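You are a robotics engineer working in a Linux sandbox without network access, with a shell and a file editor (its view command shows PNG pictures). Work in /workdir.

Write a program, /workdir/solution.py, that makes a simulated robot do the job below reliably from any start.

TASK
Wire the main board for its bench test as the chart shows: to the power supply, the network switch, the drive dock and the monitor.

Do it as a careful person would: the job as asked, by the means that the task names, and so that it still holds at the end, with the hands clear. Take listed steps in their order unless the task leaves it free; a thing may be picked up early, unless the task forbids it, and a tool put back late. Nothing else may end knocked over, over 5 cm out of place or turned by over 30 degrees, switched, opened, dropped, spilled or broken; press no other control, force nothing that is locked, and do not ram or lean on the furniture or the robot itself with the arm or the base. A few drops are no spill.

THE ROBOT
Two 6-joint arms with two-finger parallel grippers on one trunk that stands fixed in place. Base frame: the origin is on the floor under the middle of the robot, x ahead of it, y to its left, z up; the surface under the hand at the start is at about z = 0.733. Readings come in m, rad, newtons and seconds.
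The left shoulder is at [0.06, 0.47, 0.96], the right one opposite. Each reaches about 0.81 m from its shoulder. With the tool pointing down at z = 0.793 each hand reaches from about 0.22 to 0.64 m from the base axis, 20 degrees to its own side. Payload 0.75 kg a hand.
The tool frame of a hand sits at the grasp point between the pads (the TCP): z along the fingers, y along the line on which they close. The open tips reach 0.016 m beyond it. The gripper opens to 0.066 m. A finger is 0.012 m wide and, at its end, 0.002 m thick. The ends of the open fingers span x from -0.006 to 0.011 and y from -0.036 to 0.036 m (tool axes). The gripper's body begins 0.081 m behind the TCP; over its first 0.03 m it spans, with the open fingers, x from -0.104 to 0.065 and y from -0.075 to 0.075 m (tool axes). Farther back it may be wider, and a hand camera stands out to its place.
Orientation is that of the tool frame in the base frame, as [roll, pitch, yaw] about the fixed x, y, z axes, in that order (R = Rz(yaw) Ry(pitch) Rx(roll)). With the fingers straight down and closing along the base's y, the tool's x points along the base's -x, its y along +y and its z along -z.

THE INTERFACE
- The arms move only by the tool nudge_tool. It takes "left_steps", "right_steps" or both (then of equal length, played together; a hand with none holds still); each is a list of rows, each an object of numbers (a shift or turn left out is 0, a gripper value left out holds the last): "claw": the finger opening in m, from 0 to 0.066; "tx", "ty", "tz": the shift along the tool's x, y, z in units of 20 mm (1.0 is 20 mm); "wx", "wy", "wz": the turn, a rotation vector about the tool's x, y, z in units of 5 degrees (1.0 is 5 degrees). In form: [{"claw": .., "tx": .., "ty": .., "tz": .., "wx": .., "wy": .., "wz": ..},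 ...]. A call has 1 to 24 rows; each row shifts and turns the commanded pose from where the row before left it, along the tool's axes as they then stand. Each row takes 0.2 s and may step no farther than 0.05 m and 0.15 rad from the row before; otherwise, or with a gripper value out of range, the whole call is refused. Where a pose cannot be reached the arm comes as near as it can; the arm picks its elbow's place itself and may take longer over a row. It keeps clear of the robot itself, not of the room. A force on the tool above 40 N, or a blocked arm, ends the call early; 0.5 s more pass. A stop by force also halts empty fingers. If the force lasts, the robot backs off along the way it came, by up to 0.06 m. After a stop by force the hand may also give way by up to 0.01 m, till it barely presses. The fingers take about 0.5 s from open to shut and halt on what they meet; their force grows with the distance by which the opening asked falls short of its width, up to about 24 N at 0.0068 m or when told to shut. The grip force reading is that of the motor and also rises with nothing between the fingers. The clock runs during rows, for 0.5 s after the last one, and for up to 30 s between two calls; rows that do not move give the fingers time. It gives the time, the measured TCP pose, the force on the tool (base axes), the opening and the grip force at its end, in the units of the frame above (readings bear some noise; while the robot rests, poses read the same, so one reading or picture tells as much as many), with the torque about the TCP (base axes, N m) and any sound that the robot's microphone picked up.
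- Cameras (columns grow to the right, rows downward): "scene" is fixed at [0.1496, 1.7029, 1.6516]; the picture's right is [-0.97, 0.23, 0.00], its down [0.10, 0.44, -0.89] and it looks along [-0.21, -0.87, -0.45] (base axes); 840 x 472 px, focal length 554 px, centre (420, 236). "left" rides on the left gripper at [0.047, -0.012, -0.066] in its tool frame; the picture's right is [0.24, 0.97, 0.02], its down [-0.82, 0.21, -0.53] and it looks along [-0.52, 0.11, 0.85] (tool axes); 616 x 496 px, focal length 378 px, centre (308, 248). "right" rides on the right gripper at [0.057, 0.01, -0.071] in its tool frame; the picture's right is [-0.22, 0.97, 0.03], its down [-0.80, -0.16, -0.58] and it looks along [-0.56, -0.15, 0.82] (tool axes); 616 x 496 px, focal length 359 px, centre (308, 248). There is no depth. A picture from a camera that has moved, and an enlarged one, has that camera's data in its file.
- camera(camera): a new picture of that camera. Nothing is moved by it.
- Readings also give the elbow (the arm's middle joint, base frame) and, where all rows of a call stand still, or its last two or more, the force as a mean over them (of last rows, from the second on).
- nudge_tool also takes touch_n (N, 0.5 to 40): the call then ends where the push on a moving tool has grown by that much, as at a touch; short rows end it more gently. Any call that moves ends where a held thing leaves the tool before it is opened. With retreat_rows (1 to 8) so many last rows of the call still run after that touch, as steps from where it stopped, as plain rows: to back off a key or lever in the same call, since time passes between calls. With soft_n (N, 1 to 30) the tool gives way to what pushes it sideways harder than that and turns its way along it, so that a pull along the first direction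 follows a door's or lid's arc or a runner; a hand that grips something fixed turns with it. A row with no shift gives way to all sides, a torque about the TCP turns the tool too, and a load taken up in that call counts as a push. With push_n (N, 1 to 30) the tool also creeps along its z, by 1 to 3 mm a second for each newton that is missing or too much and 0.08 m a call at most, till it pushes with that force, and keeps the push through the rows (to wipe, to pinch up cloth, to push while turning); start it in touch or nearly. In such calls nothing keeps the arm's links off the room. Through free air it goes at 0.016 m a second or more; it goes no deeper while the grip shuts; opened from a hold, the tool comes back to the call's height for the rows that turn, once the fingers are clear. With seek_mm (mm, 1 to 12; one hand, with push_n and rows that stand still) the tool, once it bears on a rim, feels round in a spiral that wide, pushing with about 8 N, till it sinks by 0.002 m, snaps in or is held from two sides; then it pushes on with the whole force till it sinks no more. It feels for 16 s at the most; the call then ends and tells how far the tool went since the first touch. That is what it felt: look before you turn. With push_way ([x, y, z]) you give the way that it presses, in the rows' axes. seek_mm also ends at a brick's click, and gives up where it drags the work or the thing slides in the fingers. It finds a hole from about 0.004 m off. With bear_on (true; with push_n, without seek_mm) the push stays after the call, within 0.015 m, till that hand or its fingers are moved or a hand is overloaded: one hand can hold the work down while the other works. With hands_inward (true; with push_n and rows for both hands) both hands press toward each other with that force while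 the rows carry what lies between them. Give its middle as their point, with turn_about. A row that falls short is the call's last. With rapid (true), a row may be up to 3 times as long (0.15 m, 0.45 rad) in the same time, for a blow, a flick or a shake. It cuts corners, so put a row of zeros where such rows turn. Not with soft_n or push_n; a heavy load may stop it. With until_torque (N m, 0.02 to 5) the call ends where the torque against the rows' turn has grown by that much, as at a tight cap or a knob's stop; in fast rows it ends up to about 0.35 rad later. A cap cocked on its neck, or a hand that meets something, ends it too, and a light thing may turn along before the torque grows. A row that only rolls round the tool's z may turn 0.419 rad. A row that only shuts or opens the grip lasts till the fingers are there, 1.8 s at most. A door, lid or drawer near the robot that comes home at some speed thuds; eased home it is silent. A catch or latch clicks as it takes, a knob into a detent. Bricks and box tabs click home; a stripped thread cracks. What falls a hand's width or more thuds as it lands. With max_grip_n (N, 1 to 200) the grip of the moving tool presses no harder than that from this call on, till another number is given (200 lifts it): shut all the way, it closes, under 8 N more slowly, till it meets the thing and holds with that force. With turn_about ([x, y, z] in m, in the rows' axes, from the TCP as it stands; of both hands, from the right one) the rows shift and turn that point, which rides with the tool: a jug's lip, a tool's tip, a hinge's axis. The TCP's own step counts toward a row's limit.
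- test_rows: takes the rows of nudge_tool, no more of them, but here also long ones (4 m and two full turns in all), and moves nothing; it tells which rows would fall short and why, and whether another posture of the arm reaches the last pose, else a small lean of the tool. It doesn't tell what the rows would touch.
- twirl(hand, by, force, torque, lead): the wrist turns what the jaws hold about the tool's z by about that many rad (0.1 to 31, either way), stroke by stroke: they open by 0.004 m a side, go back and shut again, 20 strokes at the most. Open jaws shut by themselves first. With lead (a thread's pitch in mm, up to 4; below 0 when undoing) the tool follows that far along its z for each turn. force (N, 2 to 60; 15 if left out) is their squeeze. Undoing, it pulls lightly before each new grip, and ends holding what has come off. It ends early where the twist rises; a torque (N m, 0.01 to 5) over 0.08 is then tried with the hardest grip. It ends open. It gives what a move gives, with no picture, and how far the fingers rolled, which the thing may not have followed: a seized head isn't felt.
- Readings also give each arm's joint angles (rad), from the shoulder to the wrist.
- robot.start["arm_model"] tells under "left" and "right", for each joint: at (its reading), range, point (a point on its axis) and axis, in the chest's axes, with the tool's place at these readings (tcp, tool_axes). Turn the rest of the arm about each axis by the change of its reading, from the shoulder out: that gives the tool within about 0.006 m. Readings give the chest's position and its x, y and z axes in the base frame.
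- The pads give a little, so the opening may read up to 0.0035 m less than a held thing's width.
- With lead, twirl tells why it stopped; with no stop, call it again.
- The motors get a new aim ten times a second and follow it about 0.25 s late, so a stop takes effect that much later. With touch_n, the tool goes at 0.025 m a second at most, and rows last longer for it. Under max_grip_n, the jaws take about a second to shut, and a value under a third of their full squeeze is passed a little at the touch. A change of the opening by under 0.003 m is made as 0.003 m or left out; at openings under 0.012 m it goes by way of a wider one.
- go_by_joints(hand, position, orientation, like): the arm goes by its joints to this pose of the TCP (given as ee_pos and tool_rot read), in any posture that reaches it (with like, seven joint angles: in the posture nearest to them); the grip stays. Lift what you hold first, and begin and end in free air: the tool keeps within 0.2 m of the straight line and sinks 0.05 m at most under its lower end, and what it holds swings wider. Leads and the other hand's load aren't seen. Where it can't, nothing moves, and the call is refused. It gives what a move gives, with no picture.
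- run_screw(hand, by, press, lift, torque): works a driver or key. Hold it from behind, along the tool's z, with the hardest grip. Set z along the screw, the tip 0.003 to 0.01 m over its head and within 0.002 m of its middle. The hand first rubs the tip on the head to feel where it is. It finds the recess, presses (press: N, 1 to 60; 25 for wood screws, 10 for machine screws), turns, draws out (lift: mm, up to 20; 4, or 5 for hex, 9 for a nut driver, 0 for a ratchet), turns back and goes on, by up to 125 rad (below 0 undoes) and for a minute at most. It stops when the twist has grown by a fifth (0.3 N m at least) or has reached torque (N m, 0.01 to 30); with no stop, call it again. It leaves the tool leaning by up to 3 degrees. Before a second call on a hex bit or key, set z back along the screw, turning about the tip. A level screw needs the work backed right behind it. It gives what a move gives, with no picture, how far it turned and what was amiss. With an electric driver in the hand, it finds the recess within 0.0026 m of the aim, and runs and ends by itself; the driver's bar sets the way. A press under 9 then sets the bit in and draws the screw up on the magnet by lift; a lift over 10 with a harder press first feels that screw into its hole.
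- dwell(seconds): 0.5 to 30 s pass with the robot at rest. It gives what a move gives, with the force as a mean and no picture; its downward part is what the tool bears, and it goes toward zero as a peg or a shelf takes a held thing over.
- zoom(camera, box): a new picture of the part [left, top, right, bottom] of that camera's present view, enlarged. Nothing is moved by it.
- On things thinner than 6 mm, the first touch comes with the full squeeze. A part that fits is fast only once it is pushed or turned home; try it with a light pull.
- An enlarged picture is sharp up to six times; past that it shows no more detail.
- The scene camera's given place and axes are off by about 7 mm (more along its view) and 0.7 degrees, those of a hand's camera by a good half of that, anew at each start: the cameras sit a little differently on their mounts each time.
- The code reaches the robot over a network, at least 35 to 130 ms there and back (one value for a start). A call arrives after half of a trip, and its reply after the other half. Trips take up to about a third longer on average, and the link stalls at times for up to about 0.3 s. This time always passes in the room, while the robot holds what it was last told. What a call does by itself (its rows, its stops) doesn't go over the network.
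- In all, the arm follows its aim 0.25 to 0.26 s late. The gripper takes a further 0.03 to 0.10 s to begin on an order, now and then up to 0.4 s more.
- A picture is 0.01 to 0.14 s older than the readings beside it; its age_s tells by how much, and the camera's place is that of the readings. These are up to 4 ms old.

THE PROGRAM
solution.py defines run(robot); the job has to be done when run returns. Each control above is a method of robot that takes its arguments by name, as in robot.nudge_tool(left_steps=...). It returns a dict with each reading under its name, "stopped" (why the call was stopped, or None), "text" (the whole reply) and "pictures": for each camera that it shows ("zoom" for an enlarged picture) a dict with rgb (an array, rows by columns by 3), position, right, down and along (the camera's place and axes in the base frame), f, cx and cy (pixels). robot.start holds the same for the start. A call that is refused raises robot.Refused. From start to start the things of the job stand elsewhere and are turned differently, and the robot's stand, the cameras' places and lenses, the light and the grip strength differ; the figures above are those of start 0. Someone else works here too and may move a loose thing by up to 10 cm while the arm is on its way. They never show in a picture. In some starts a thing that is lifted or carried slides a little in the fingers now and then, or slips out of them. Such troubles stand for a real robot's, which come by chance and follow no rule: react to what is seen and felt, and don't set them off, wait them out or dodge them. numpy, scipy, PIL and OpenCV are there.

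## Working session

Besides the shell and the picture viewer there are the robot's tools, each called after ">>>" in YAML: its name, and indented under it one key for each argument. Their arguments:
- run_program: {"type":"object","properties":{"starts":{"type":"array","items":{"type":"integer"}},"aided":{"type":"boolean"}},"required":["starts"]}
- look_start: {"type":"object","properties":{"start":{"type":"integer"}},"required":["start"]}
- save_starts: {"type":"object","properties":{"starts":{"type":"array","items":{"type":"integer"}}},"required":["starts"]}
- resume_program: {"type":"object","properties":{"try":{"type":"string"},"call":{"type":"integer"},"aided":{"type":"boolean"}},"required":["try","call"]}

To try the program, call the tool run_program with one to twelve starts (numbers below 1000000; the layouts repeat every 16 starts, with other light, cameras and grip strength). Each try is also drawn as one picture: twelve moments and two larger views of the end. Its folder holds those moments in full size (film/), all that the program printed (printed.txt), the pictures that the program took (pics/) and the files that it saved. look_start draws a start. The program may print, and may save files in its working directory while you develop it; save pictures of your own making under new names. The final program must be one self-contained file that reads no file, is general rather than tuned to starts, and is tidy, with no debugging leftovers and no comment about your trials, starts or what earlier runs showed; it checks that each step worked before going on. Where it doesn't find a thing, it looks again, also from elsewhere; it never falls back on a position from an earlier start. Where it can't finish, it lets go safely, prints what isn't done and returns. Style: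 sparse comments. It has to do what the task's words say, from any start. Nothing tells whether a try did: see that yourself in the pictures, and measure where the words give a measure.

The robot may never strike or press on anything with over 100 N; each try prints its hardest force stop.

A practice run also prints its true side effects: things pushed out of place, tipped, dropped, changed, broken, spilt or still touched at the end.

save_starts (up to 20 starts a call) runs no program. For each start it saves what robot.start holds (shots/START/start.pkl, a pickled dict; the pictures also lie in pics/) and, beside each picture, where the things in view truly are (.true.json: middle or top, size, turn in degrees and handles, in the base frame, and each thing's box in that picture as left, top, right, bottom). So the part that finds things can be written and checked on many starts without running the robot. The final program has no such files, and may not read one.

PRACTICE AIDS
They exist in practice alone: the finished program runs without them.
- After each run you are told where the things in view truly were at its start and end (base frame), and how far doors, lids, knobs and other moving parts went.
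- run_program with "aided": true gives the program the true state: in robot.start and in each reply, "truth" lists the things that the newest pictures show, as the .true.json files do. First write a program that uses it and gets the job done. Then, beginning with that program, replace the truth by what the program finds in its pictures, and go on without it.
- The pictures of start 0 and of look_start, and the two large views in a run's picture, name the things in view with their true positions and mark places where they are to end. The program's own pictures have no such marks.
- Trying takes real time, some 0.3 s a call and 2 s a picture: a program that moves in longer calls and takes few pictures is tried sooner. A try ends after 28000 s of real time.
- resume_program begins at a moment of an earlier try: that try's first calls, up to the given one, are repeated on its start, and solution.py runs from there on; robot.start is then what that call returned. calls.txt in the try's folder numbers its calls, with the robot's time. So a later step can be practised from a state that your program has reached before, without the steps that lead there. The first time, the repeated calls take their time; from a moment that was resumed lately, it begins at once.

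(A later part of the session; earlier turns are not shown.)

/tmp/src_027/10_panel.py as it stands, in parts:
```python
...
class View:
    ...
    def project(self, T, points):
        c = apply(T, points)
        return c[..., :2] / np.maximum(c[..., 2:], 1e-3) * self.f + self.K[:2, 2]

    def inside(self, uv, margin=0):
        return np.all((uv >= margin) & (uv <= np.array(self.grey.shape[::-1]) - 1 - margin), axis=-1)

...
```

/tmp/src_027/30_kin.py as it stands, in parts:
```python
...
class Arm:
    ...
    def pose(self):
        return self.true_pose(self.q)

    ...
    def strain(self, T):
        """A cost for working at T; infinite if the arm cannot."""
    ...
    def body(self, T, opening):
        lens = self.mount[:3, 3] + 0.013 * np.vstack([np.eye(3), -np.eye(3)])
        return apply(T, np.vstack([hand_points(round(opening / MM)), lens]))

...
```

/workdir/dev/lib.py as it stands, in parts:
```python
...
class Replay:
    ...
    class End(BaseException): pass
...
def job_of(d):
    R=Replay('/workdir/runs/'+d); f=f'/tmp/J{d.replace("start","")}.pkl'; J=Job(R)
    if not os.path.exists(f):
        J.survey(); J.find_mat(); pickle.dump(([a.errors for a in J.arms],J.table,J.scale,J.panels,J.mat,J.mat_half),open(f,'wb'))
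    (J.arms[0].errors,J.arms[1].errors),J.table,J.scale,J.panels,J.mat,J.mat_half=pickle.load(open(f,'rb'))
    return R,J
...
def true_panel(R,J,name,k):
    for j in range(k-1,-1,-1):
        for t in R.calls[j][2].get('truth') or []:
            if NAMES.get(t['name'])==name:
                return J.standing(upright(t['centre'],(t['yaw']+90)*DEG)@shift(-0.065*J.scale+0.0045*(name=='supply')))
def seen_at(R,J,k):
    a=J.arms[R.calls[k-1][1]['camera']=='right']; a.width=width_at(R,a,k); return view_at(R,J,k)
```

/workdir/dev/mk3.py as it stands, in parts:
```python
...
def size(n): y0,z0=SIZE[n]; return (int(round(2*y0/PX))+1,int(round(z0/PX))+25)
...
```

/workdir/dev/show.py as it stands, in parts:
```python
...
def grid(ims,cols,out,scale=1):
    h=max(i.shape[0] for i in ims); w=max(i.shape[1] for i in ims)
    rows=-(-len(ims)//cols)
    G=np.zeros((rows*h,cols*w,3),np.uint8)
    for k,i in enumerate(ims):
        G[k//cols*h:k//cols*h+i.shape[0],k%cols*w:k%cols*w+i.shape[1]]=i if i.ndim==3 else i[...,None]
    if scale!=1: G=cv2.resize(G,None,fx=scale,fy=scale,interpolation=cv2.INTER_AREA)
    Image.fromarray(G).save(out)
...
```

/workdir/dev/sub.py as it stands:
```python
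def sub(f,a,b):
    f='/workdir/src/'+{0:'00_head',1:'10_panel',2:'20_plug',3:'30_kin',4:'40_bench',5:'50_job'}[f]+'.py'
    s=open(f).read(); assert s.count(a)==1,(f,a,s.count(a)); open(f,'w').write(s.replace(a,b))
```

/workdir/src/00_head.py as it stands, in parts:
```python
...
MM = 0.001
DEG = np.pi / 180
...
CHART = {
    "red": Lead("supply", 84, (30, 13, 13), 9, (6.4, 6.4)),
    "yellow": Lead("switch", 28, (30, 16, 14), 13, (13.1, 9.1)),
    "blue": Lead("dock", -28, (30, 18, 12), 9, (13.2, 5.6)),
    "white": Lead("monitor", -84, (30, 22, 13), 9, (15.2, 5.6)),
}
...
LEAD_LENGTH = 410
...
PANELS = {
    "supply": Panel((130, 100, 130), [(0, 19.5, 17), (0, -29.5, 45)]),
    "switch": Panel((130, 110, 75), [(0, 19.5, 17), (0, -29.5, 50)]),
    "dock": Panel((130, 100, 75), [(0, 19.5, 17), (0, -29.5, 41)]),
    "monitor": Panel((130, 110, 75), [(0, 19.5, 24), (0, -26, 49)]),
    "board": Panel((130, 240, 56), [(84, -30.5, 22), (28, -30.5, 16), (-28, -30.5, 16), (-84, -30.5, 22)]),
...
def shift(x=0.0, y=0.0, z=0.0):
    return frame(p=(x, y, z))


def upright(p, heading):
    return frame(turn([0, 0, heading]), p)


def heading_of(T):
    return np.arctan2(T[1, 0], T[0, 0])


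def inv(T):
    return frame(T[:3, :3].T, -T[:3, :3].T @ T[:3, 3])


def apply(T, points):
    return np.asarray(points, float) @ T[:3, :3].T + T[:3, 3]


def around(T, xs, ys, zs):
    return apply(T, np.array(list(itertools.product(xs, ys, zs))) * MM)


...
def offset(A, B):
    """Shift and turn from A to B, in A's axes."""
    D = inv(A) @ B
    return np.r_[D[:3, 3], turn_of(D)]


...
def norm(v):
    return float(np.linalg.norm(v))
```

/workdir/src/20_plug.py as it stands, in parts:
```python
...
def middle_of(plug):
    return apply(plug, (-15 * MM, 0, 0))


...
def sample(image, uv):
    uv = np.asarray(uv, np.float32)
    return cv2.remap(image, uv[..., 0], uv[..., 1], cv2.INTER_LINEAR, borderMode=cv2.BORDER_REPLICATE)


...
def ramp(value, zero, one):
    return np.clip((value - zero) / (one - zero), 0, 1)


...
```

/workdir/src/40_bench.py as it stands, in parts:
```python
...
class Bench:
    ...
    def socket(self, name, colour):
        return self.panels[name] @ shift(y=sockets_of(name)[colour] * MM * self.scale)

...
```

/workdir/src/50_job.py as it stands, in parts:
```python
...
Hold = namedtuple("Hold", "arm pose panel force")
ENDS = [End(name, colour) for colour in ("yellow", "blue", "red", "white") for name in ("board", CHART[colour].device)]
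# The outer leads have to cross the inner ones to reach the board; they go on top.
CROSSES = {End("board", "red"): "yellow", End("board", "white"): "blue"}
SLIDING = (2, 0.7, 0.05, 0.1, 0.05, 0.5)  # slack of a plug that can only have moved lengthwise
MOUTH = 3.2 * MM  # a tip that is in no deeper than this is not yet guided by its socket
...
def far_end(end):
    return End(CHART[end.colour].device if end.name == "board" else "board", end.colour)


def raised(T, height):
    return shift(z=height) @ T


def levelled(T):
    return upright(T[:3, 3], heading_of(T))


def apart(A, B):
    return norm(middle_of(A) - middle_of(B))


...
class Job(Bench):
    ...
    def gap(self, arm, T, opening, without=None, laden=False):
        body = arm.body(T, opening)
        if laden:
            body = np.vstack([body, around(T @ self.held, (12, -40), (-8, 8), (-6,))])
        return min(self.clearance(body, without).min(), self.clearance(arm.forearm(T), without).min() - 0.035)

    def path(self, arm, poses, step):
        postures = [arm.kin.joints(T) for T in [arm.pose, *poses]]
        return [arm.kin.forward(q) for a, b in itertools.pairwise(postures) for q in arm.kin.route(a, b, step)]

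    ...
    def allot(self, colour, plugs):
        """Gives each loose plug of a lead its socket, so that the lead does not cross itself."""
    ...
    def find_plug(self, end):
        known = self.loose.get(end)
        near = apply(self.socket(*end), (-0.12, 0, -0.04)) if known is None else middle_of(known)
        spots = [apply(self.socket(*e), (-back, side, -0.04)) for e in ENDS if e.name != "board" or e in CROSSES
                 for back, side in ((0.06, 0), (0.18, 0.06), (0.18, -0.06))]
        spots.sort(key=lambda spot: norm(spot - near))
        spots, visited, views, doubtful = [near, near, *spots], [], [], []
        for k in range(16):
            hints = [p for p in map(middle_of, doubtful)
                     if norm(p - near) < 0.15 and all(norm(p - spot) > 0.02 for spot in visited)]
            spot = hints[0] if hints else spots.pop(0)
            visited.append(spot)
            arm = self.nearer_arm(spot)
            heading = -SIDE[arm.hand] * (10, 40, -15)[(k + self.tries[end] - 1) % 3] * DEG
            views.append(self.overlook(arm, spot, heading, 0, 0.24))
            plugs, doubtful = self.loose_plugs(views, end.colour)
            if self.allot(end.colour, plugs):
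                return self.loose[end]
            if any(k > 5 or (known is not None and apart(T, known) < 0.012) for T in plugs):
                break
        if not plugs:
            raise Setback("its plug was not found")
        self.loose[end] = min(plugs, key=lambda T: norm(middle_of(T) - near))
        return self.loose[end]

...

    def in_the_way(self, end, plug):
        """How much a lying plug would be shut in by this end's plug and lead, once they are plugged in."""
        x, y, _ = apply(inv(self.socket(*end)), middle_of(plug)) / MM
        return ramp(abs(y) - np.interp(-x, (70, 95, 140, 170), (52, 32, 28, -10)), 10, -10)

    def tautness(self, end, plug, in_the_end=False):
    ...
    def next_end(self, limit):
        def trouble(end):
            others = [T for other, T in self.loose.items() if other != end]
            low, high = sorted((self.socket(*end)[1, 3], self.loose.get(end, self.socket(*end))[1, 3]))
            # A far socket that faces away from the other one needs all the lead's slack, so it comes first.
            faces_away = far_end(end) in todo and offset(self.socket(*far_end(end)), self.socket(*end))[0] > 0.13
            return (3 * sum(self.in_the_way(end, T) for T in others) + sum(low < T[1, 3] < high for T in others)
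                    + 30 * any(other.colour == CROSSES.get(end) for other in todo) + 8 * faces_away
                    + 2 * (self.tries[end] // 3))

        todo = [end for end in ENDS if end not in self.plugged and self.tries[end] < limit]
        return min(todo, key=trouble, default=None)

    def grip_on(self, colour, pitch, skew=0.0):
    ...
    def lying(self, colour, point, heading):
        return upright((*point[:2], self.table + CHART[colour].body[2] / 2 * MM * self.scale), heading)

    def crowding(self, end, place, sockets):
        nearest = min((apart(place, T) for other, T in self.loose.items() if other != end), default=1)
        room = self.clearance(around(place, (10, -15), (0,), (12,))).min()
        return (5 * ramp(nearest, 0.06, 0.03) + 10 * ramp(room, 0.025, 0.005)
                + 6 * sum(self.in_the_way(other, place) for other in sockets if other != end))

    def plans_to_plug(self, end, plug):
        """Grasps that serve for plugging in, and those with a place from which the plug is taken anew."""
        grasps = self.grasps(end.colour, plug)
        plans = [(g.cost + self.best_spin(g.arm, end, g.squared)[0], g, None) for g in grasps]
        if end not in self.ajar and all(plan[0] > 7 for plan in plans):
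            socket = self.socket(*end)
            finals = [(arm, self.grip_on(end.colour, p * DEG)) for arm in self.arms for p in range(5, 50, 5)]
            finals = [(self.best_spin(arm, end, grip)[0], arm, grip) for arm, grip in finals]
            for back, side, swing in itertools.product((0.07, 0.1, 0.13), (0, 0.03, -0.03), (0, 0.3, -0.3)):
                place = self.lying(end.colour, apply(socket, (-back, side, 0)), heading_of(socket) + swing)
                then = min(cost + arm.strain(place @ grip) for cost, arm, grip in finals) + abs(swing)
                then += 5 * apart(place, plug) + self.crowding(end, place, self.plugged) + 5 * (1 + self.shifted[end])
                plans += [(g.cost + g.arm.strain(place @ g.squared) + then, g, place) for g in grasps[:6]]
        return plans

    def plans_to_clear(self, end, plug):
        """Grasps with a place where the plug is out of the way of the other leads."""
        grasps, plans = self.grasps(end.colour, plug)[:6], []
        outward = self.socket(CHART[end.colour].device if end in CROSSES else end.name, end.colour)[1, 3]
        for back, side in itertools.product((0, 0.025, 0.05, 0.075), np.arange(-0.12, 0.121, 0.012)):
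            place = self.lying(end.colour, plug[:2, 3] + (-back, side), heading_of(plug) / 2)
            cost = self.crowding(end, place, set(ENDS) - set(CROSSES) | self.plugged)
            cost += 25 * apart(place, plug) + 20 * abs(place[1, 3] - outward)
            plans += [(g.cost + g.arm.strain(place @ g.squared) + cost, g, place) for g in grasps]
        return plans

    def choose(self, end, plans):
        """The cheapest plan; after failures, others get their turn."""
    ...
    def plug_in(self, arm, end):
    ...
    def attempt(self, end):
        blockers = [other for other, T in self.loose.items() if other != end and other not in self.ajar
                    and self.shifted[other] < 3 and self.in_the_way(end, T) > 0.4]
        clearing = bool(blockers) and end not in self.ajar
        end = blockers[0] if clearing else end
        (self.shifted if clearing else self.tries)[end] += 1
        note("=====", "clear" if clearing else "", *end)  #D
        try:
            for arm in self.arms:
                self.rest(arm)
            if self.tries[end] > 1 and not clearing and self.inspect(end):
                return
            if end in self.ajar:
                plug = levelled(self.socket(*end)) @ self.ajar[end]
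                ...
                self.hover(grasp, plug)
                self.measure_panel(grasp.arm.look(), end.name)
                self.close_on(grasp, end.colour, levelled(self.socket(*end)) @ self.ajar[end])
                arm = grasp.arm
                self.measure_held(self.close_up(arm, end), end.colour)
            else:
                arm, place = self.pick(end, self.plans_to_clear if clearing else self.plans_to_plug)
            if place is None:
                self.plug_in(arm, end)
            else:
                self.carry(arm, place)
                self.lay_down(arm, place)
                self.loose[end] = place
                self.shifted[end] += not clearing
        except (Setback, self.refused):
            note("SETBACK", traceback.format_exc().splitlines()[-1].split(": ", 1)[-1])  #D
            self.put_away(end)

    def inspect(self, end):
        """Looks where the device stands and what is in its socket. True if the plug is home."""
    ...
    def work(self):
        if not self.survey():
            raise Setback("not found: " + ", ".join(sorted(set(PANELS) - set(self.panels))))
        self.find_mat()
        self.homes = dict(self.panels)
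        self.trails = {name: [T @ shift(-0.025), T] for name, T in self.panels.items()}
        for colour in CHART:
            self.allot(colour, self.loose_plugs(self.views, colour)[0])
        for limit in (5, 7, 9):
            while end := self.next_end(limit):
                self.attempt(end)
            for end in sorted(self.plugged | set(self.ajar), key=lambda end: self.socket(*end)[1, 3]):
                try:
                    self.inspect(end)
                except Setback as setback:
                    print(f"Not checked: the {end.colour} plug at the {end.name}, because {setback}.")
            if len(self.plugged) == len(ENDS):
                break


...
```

View /workdir/v/b.png

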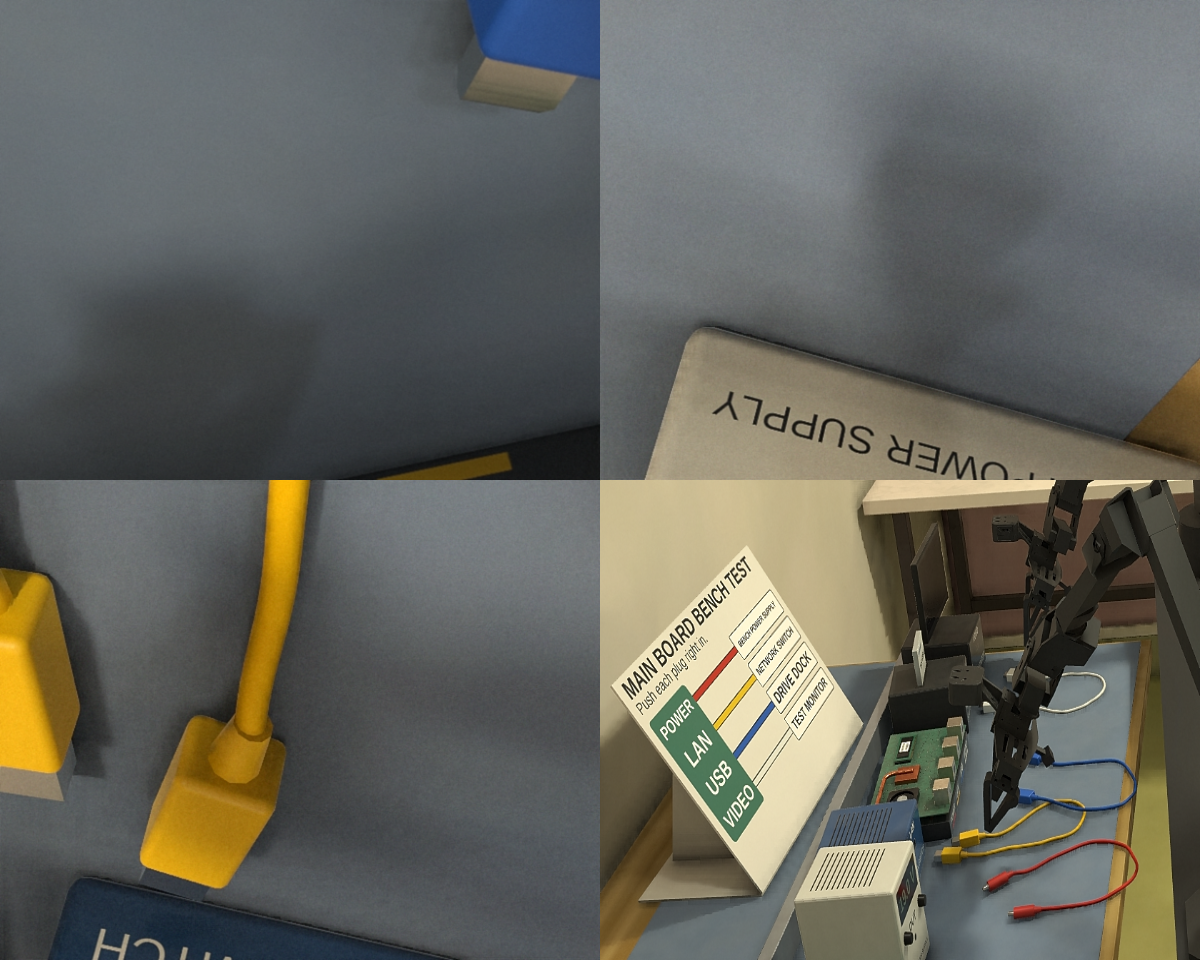

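```bash
cd /workdir && cp -r src /tmp/src_029 && cp -r src dev/src_029 && cat dev/lib.py dev/sub.py dev/pp.py; ls runs/029_start58/pics | grep png | tail -22 | xargs
```

```text
import glob,pickle,sys,time
for f in sorted(glob.glob('/workdir/src/*.py')): exec(compile(open(f).read(),f,'exec'))
from show import grid,picfiles
np.set_printoptions(precision=3, suppress=True, linewidth=200)
NAMES={'bench power supply':'supply','network switch':'switch','drive dock':'dock','test monitor':'monitor','main board test rig':'board'}
def truth_of(L):
    D={};PL={}
    for e in L:
        T=e[4]
        if isinstance(T,dict): T=T['things']
        for t in T or []:
            if t['name'] in NAMES: D[NAMES[t['name']]]=t
            if t['name'].endswith('plug'): PL[tuple(t['centre'])]=t
    return D,list(PL.values())
def plot(series,out='v/a.png',W=1400,H=130):
    ims=[]
    for name,curves in series:
        im=np.full((H,W,3),255,np.uint8); curves=[np.asarray(c,float) for c in curves]
        lo=min(c.min() for c in curves); hi=max(c.max() for c in curves)+1e-9
        Y=lambda v:(H-8-(v-lo)/(hi-lo)*(H-16))
        if lo<0<hi: cv2.line(im,(0,int(Y(0))),(W,int(Y(0))),(200,200,200))
        for c,col in zip(curves,[(200,0,0),(0,0,220),(0,150,0),(200,120,0)]):
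            pts=np.c_[np.linspace(2,W-2,len(c)),Y(c)].astype(np.int32); cv2.polylines(im,[pts],False,col,1,cv2.LINE_AA)
            for p in pts: cv2.circle(im,tuple(p),2,col,-1)
        cv2.putText(im,f'{name} {lo:.2f}..{hi:.2f}',(5,14),0,.45,(0,0,0)); im[-1]=0
        ims.append(im)
    grid(ims,1,out)
def read_pose(r,h): return frame(Rotation.from_euler('xyz',r[h+'_tool_rot']).as_matrix(),r[h+'_ee_pos'])
from PIL import Image
import os
if 'run' not in globals(): run=None
exec(open('/workdir/dev/debug.py').read())
class Replay:
    offline=True
    class Refused(Exception): pass
    class End(BaseException): pass
    def __init__(s,d,stop=None):
        s.d=d; s.start,s.calls,s.trace=pickle.load(open(d+'/log.pkl','rb')); s.files=picfiles(d); s.k=0; s.stop=stop or len(s.calls)
    def reply(s,k):
        name,kw,r=s.calls[k]; r=dict(r)
        if 'refused' in r: raise s.Refused(r['refused'])
        r['pictures']={c:dict(p,rgb=np.array(Image.open(s.files[k+1]).convert('RGB'))) for c,p in r.get('pictures',{}).items()}
        return r
    def __getattr__(s,name):
        def call(**kw):
            if s.k>=s.stop or s.calls[s.k][0]!=name: raise s.End(s.k)
            s.k+=1; return s.reply(s.k-1)
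        return call
    def truth(s,k):
        for j in range(k-1,-1,-1):
            t=s.calls[j][2].get('truth')
            if t: return t['things'] if isinstance(t,dict) else t
LAY=pickle.load(open('/workdir/dev/lay.pkl','rb'))
def surveyed(d):
    R=Replay(d); B=Bench(R); B.survey(); return R,B
def view_at(R,B,k):
    name,kw,_=R.calls[k-1]; arm=B.arms[kw['camera']=='right']
    return arm.picture(R.reply(k-1),'zoom' if name=='zoom' else kw['camera'])
def flip(im): return np.ascontiguousarray(np.clip(im,0,255).astype(np.uint8)[::-1,::-1])
def joint_log(R,hand):
    """call number, commanded q, actual q, force, number of rows"""
    arm=Arm(R,hand); cmd=None; out=[]
    for k,(n,kw,r) in enumerate(R.calls):
        if 'refused' in r: continue
        if n=='go_by_joints' and kw['hand']==hand: cmd=frame(Rotation.from_euler('xyz',kw['orientation']).as_matrix(),kw['position'])
        elif n=='nudge_tool' and hand+'_steps' in kw and cmd is not None:
            for row in kw[hand+'_steps']: cmd=moved(cmd,np.array([row.get(a,0) for a in('tx','ty','tz','wx','wy','wz')])*np.repeat([.02,5*DEG],3))
        else: continue
        if r.get('stopped'): cmd=None; continue
        arm.take(r); out.append((k+1,arm.kin.joints(cmd),arm.q,arm.force,len(kw.get(hand+'_steps',[])),np.array(r[hand+'_wrist_torque'])))
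    return arm,out
def job_of(d):
    R=Replay('/workdir/runs/'+d); f=f'/tmp/J{d.replace("start","")}.pkl'; J=Job(R)
    if not os.path.exists(f):
        J.survey(); J.find_mat(); pickle.dump(([a.errors for a in J.arms],J.table,J.scale,J.panels,J.mat,J.mat_half),open(f,'wb'))
    (J.arms[0].errors,J.arms[1].errors),J.table,J.scale,J.panels,J.mat,J.mat_half=pickle.load(open(f,'rb'))
    return R,J
def width_at(R,a,k): return [c[2][a.hand+'_gripper_width'] for c in R.calls[:k] if a.hand+'_gripper_width' in c[2]][-1]
def true_panel(R,J,name,k):
    for j in range(k-1,-1,-1):
        for t in R.calls[j][2].get('truth') or []:
            if NAMES.get(t['name'])==name:
                return J.standing(upright(t['centre'],(t['yaw']+90)*DEG)@shift(-0.065*J.scale+0.0045*(name=='supply')))
def seen_at(R,J,k):
    a=J.arms[R.calls[k-1][1]['camera']=='right']; a.width=width_at(R,a,k); return view_at(R,J,k)
def sub(f,a,b):
    f='/workdir/src/'+{0:'00_head',1:'10_panel',2:'20_plug',3:'30_kin',4:'40_bench',5:'50_job'}[f]+'.py'
    s=open(f).read(); assert s.count(a)==1,(f,a,s.count(a)); open(f,'w').write(s.replace(a,b))
# python3 dev/pp.py RUN cols scale start:call,call ...
import sys,glob,os,numpy as np,cv2
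from PIL import Image
from show import grid,picfiles
ims=[]
if os.path.exists('v/a.png'): os.remove('v/a.png')
for a in sys.argv[4:]:
    s,ks=a.split(':'); F=picfiles(f'runs/{sys.argv[1]}_start{s}')
    for k in map(int,ks.split(',')):
        k=min(j for j in F if j>=k); im=np.ascontiguousarray(np.array(Image.open(F[k]).convert('RGB'))[::-1,::-1]); im=cv2.resize(im,(616,496))
        cv2.putText(im,f'{s}:{k}',(5,28),0,1,(0,255,0),2); ims.append(im)
grid(ims,int(sys.argv[2]),'v/a.png',float(sys.argv[3]))
941_zoom.png 944_zoom.png 947_zoom.png 950_zoom.png 952_zoom.png 963_right.png 964_zoom.png 966_right.png 967_zoom.png 969_right.png 971_right.png 972_zoom.png 974_right.png 975_zoom.png 977_right.png 978_zoom.png 983_left.png 984_zoom.png 986_left.png 987_zoom.png 989_left.png 990_zoom.png
```

```bash
cd /workdir/dev && cat > mos.py <<'E'
# python3 mos.py RUN:from:to ...  mosaic of full views on the table plane with predicted courses
from lib import *
def course(J,colour,L=430):
    a,b=(levelled(J.socket(n,colour))@shift(-0.04) for n in ('board',CHART[colour].device))
    u=np.linspace(0,1,30)[:,None]
    for h in np.arange(0.04,0.3,0.005):
        P=(1-u)**3*a[:3,3]+3*u*(1-u)**2*apply(a,(-h,0,0))+3*u*u*(1-u)*apply(b,(-h,0,0))+u**3*b[:3,3]
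        if np.linalg.norm(np.diff(P,axis=0),axis=1).sum()>L*MM: break
    return P
ims=[]
for spec in sys.argv[1:]:
    d,*r=spec.split(':'); R,J=job_of(d); n=len(R.calls)
    a,b=(int(r[0]),int(r[1])) if r else (n-32,n)
    for name in PANELS:
        T=true_panel(R,J,name,b)
        if T is not None and b>60: J.panels[name]=T
    B=J.panels['board']; S=1.6
    x,y=np.meshgrid(np.arange(0.05,-0.3,-S*MM),np.arange(0.5,-0.45,-S*MM),indexing='ij')
    P=apply(B,np.dstack([x,y,0*x-0.035])); im=np.zeros(P.shape,np.float32); best=np.full(x.shape,9.)
    for k in range(a,b):
        if R.calls[k-1][0]=='camera':
            v=seen_at(R,J,k); uv=v.project(inv(v.pose),P); c=sample(v.rgb,uv)
            dist=np.linalg.norm((P-v.pose[:3,3])[...,:2],axis=2)+(cv2.erode(c.max(axis=2),np.ones((5,5)))<55)*(x<-0.0)
            m=v.inside(uv)&(dist<best); im[m]=c[m]; best[m]=dist[m]
    im=im.astype(np.uint8)
    for colour in CHART:
        for p in apply(inv(B),course(J,colour)): cv2.circle(im,(int((0.5-p[1])/S/MM),int((0.05-p[0])/S/MM)),1,(0,255,0),-1)
    cv2.putText(im,spec,(3,212),0,.45,(255,0,255)); ims.append(im)
if os.path.exists('/workdir/v/a.png'): os.remove('/workdir/v/a.png')
grid(ims,3 if len(ims)>4 else 2,'/workdir/v/a.png')
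E
time python3 mos.py 029_start{50,54,58,59,61,62,64,65,66,67,70,71} 2>&1 | tail -5
```

```text
real	2m1.601s
user	2m20.744s
sys	0m1.568s
```

View /workdir/v/a.png

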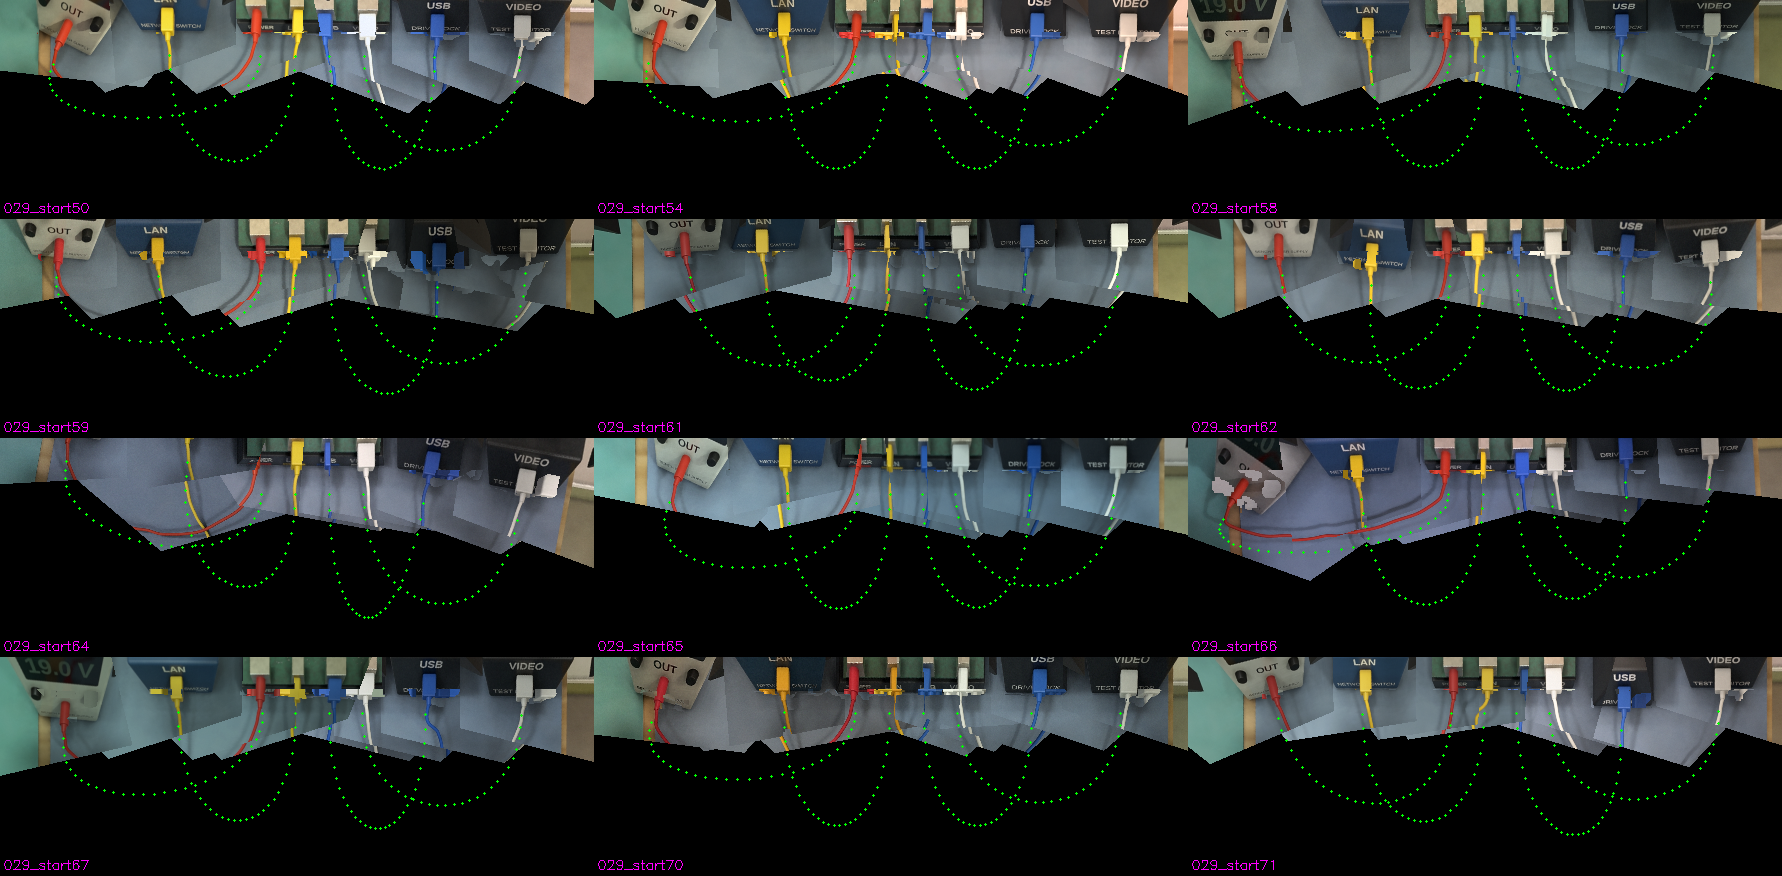

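```bash
cd /workdir/dev && sed -i 's/L=430/L=410/' mos.py && ls /tmp/J*.pkl | xargs -n1 basename | xargs; time python3 mos.py 029_start{64,65,66,67}:3:36 028_start{52,53}:3:36 029_start{70,71}:3:36 028_start{56,57}:3:36 029_start{58,59}:3:36 028_start60:3:36 029_start{61,62}:3:36 028_start63:3:36 2>&1 | tail -5
```

```text
J014_0.pkl J014_1.pkl J018_2.pkl J018_3.pkl J018_4.pkl J018_5.pkl J018_7.pkl J018_8.pkl J022_8.pkl J024_32.pkl J024_33.pkl J024_34.pkl J024_35.pkl J024_37.pkl J024_38.pkl J024_39.pkl J024_40.pkl J027_32.pkl J027_33.pkl J027_34.pkl J027_35.pkl J027_36.pkl J027_41.pkl J027_42.pkl J027_43.pkl J027_44.pkl J027_45.pkl J027_46.pkl J027_47.pkl J028_50.pkl J028_54.pkl J028_56.pkl J028_57.pkl J029_50.pkl J029_54.pkl J029_58.pkl J029_59.pkl J029_61.pkl J029_62.pkl J029_64.pkl J029_65.pkl J029_66.pkl J029_67.pkl J029_70.pkl J029_71.pkl
real	0m51.948s
user	0m57.959s
sys	0m0.894s
```

View /workdir/v/a.png

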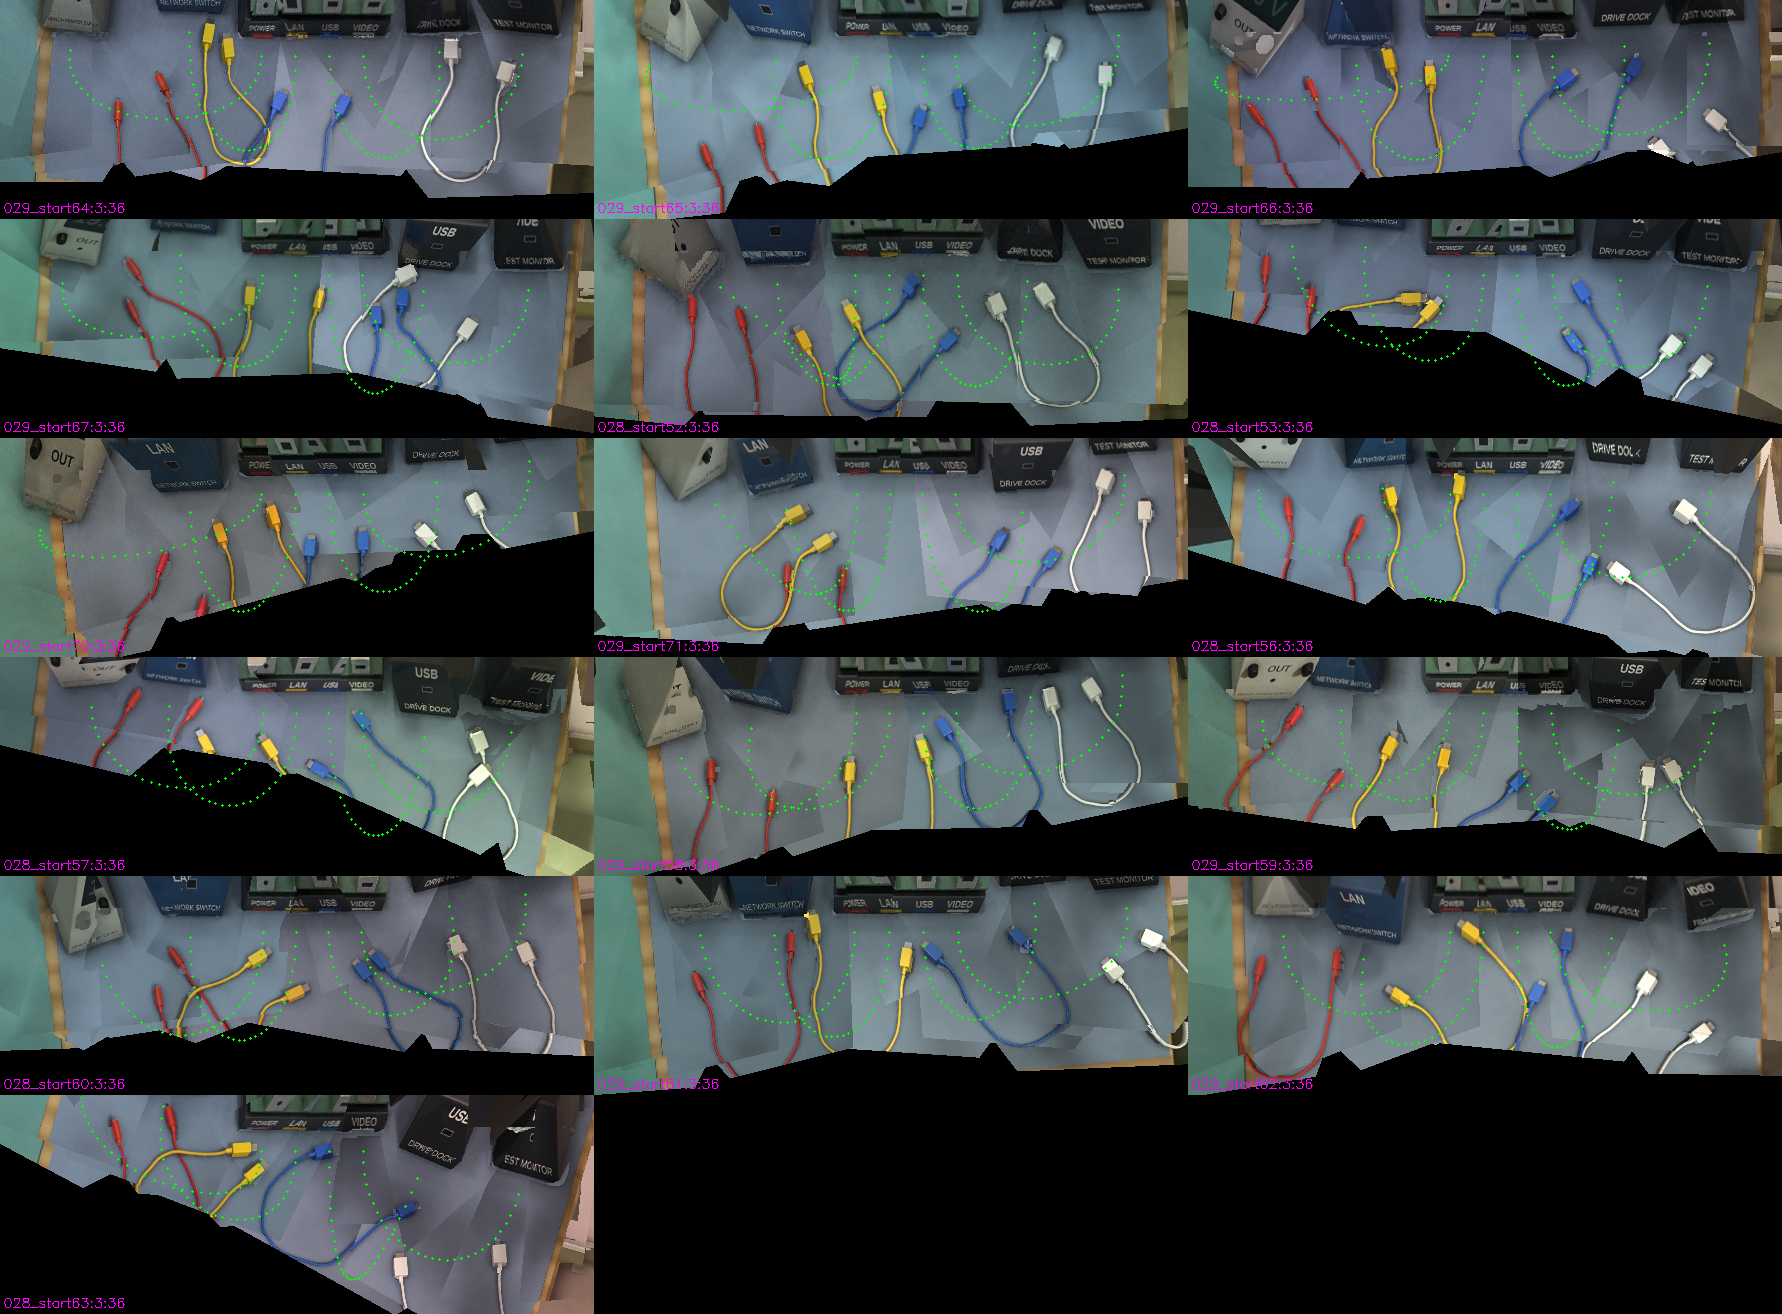

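```bash
cd /workdir/dev && python3 - <<'E'
from sub import sub
sub(5,'''ENDS = [End(name, colour) for colour in ("yellow", "blue", "red", "white") for name in ("board", CHART[colour].device)]
# The outer leads have to cross the inner ones to reach the board; they go on top.
CROSSES = {End("board", "red"): "yellow", End("board", "white"): "blue"}
''','''ENDS = [End(name, colour) for colour, lead in CHART.items() for name in (lead.device, "board")]
''')
sub(5,'''def raised(T, height):''','''def rank(end):
    return list(CHART).index(end.colour)


def raised(T, height):''')
sub(5,'''for e in ENDS if e.name != "board" or e in CROSSES
''','''for e in ENDS if e.name != "board" or rank(e) in (0, 3)
''')
sub(5,'''    def in_the_way(self, end, plug):
        """How much a lying plug would be shut in by this end's plug and lead, once they are plugged in."""
        x, y, _ = apply(inv(self.socket(*end)), middle_of(plug)) / MM
        return ramp(abs(y) - np.interp(-x, (70, 95, 140, 170), (52, 32, 28, -10)), 10, -10)
''','''    def course(self, end):
        """The way, seen from above, that a lead takes once both its plugs are in."""
        a, b = self.socket(*end), self.socket(*far_end(end))
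        u, bulge = np.linspace(0, 1, 40)[:, None], np.arange(0.04, 0.3, 0.005)[:, None, None]
        start, goal = apply(a, (-0.04, 0, 0)), apply(b, (-0.04, 0, 0))
        curves = start + u * u * (3 - 2 * u) * (goal - start) - 3 * u * (1 - u) * bulge * (a + u[..., None] * (b - a))[:, :3, 0]
        lengths = np.linalg.norm(np.diff(curves, axis=1), axis=2).sum(axis=1)
        curve = curves[abs(lengths - LEAD_LENGTH * MM).argmin()]
        return np.float32([apply(a, (0.1, 0, 0)), *curve, apply(b, (0.1, 0, 0))])[:, :2].copy()

    def within_course(self, end, points):
        """How far each point lies inside the bight of a plugged-in lead; below 0 outside it."""
        course = self.course(end)
        return np.array([cv2.pointPolygonTest(course, tuple(point[:2]), True) for point in points])

    def shut_in(self, end, plug, plugged):
        """How much, up to 1, these plugged-in ends cover the plug that lies there or cut it off from its socket."""
        worst = 0
        for other in plugged - {end}:
            x, y, _ = apply(inv(self.socket(*other)), middle_of(plug)) / MM
            if far_end(other) in plugged - {end}:
                socket, *body = self.within_course(other, [apply(self.socket(*end), (-0.03, 0, 0)),
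                                                           *around(plug, (0, -15, -30), (0,), (0,))])
                worst = max(worst, socket < 0 < body[1], ramp(min(map(abs, body)), 0.036, 0.004),
                            ramp(abs(y) - np.interp(-x, (70, 95, 110), (52, 32, -10)), 10, -10))
            else:
                worst = max(worst, ramp(abs(y) - np.interp(-x, (70, 95, 140, 170), (52, 32, 28, -10)), 10, -10))
        return float(worst)

    def passed_over(self, end, start, goal):
        """How many other loose plugs lie between two places."""
        return sum((start - T)[1, 3] * (goal - T)[1, 3] < 0 for other, T in self.loose.items() if other != end)
''')
sub(5,'''            others = [T for other, T in self.loose.items() if other != end]
            low, high = sorted((self.socket(*end)[1, 3], self.loose.get(end, self.socket(*end))[1, 3]))
            # A far socket that faces away from the other one needs all the lead's slack, so it comes first.
            faces_away = far_end(end) in todo and offset(self.socket(*far_end(end)), self.socket(*end))[0] > 0.13
            return (3 * sum(self.in_the_way(end, T) for T in others) + sum(low < T[1, 3] < high for T in others)
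                    + 30 * any(other.colour == CROSSES.get(end) for other in todo) + 8 * faces_away
                    + 2 * (self.tries[end] // 3))

        todo = [end for end in ENDS if end not in self.plugged and self.tries[end] < limit]
        return min(todo, key=trouble, default=None)
''','''            socket = self.socket(*end)
            # A far socket that faces away from the other one needs all the lead's slack, so it comes first.
            faces_away = offset(self.socket(*far_end(end)), socket)[0] > 0.13
            return (3 * sum(self.shut_in(other, T, {end}) for other, T in self.loose.items()) + 8 * faces_away
                    + self.passed_over(end, self.loose.get(end, socket), socket) + 2 * (self.tries[end] // 3))

        todo = [end for end in ENDS if end not in self.plugged and self.tries[end] < limit]
        return min(todo, key=lambda end: (rank(end), trouble(end)), default=None)

    def blocker(self, end):
        """A plug that has to be moved out of the way before this end is plugged in, or None."""
        for other in sorted(set(self.loose) - set(self.ajar) - {end}, key=lambda other: self.loose[other][1, 3]):
            if self.within_course(end, [middle_of(self.loose[other])]) > -0.07:
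                with suppress(Setback):
                    self.find_plug(other)
            earlier = {end} | {e for e in ENDS if rank(end) <= rank(e) < rank(other)}
            if self.shut_in(other, self.loose[other], earlier) > 0.4 + 0.22 * self.shifted[other]:
                return other
        return None
''')
sub(5,'''                + 6 * sum(self.in_the_way(other, place) for other in sockets if other != end))''',
'''                + 10 * self.shut_in(end, place, plugged))''')
sub(5,'''    def crowding(self, end, place, sockets):''','''    def crowding(self, end, place, plugged):''')
sub(5,'''        outward = self.socket(CHART[end.colour].device if end in CROSSES else end.name, end.colour)[1, 3]
        for back, side in itertools.product((0, 0.025, 0.05, 0.075), np.arange(-0.12, 0.121, 0.012)):
            place = self.lying(end.colour, plug[:2, 3] + (-back, side), heading_of(plug) / 2)
            cost = self.crowding(end, place, set(ENDS) - set(CROSSES) | self.plugged)
            cost += 25 * apart(place, plug) + 20 * abs(place[1, 3] - outward)
            plans += [(g.cost + g.arm.strain(place @ g.squared) + cost, g, place) for g in grasps]
        return plans
''','''        plugged, socket = self.plugged | {other for other in ENDS if rank(other) <= rank(end)}, self.socket(*end)
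        places = [self.lying(end.colour, plug[:2, 3] + (x, y), heading_of(plug) / 3)
                  for x in np.arange(-0.075, 0.11, 0.015) for y in np.arange(-0.168, 0.17, 0.012)]
        costs = [self.crowding(end, T, plugged) + 25 * apart(T, plug) + 20 * abs(T - socket)[1, 3]
                 + 3 * self.passed_over(end, plug, T) for T in places]
        for k, g in itertools.product(np.argsort(costs)[:40], grasps):
            T = places[k] @ g.squared
            if self.gap(g.arm, T, g.opening) > 0.004:
                plans.append((g.cost + g.arm.strain(T) + costs[k], g, places[k]))
        return plans
''')
sub(5,'''        blockers = [other for other, T in self.loose.items() if other != end and other not in self.ajar
                    and self.shifted[other] < 3 and self.in_the_way(end, T) > 0.4]
        clearing = bool(blockers) and end not in self.ajar
        end = blockers[0] if clearing else end
''','''        clearing = end not in self.ajar and self.blocker(end)
        end = clearing or end
''')
sub(5,'''                self.plug_in(arm, end)
            else:''','''                self.plug_in(arm, end)
                if end not in self.snapped:
                    self.inspect(end)
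            else:''')
sub(5,'''for limit in (5, 7, 9):''','''for limit in (6, 8, 10):''')
E
grep -n "in_the_way\|CROSSES" ../src/*.py
cat > clr.py <<'E'
# offline: where would the plugs be cleared to
import sys; args=sys.argv[1:]; sys.argv=sys.argv[:1]
from lib import *
ims=[]
COL={'red':(255,40,40),'yellow':(240,200,0),'blue':(60,90,255),'white':(255,255,255)}
for d in args:
    R,J=job_of(d)
    T0=R.start['truth']; T0=T0['things'] if isinstance(T0,dict) else T0
    P={}
    for k in range(36):
        for t in R.calls[k][2].get('truth') or []:
            if t['name'].endswith('plug'): P[tuple(np.round(t['centre'],2))]=t
    for c in CHART:
        pl=[]
        for t in P.values():
            T=upright(t['centre'],(t['yaw']+90)*DEG)@shift(0.0105)
            if t['name'].startswith(c) and all(apart(T,o)>0.01 for o in pl): pl.append(T)
        J.allot(c,pl)
    J.find_plug=lambda e:None
    B=J.panels['board']; S=1.6; im=np.full((200,594,3),70,np.uint8)
    px=lambda p:tuple(int(v) for v in (lambda q:((0.5-q[1])/S/MM,(0.05-q[0])/S/MM))(apply(inv(B),(*p[:2],0))))
    for n,T in J.panels.items():
        w=PANELS[n].size[1]/2*MM; cv2.line(im,px(apply(T,(0,w,0))),px(apply(T,(0,-w,0))),(0,0,0),2)
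    for e in ENDS[::2]: cv2.polylines(im,[np.array([px(p) for p in J.course(e)])],False,COL[e.colour],1)
    for e,T in J.loose.items(): cv2.polylines(im,[np.array([px(p) for p in around(T,(9,-30),(-8,8),(0,))[[0,1,3,2]]])],True,COL[e.colour],1)
    end=J.next_end(5); log=[end.name]; t0=time.time()
    while o:=J.blocker(end):
        J.shifted[o]+=1; T=J.loose[o]
        try: g,place=J.choose(o,J.plans_to_clear(o,T))
        except Setback as s: log.append(f'{o.colour[0]}{o.name[:2]} FAIL'); continue
        cv2.arrowedLine(im,px(middle_of(T)),px(middle_of(place)),(0,255,0),1); J.loose[o]=place
        log.append('%s%s %.1f'%(o.colour[0],o.name[:2],J.shut_in(o,place,{e for e in ENDS if rank(e)<rank(o)}))); end=J.next_end(5)
    for e,T in J.loose.items(): cv2.fillPoly(im,[np.array([px(p) for p in around(T,(0,-30),(-8,8),(0,))[[0,1,3,2]]])],COL[e.colour])
    cv2.putText(im,d[-2:]+' '+' | '.join(log+[end.name]),(3,194),0,.42,(255,150,255)); ims.append(im)
if os.path.exists('/workdir/v/a.png'): os.remove('/workdir/v/a.png')
grid(ims,3,'/workdir/v/a.png')
E
time python3 clr.py 029_start{64,65,66,67} 028_start{52,53} 029_start{70,71} 028_start{56,57} 029_start{58,59} 028_start60 029_start{61,62} 028_start63 2>&1 | tail -5
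```

```text
real	0m26.247s
user	0m25.794s
sys	0m0.296s
```

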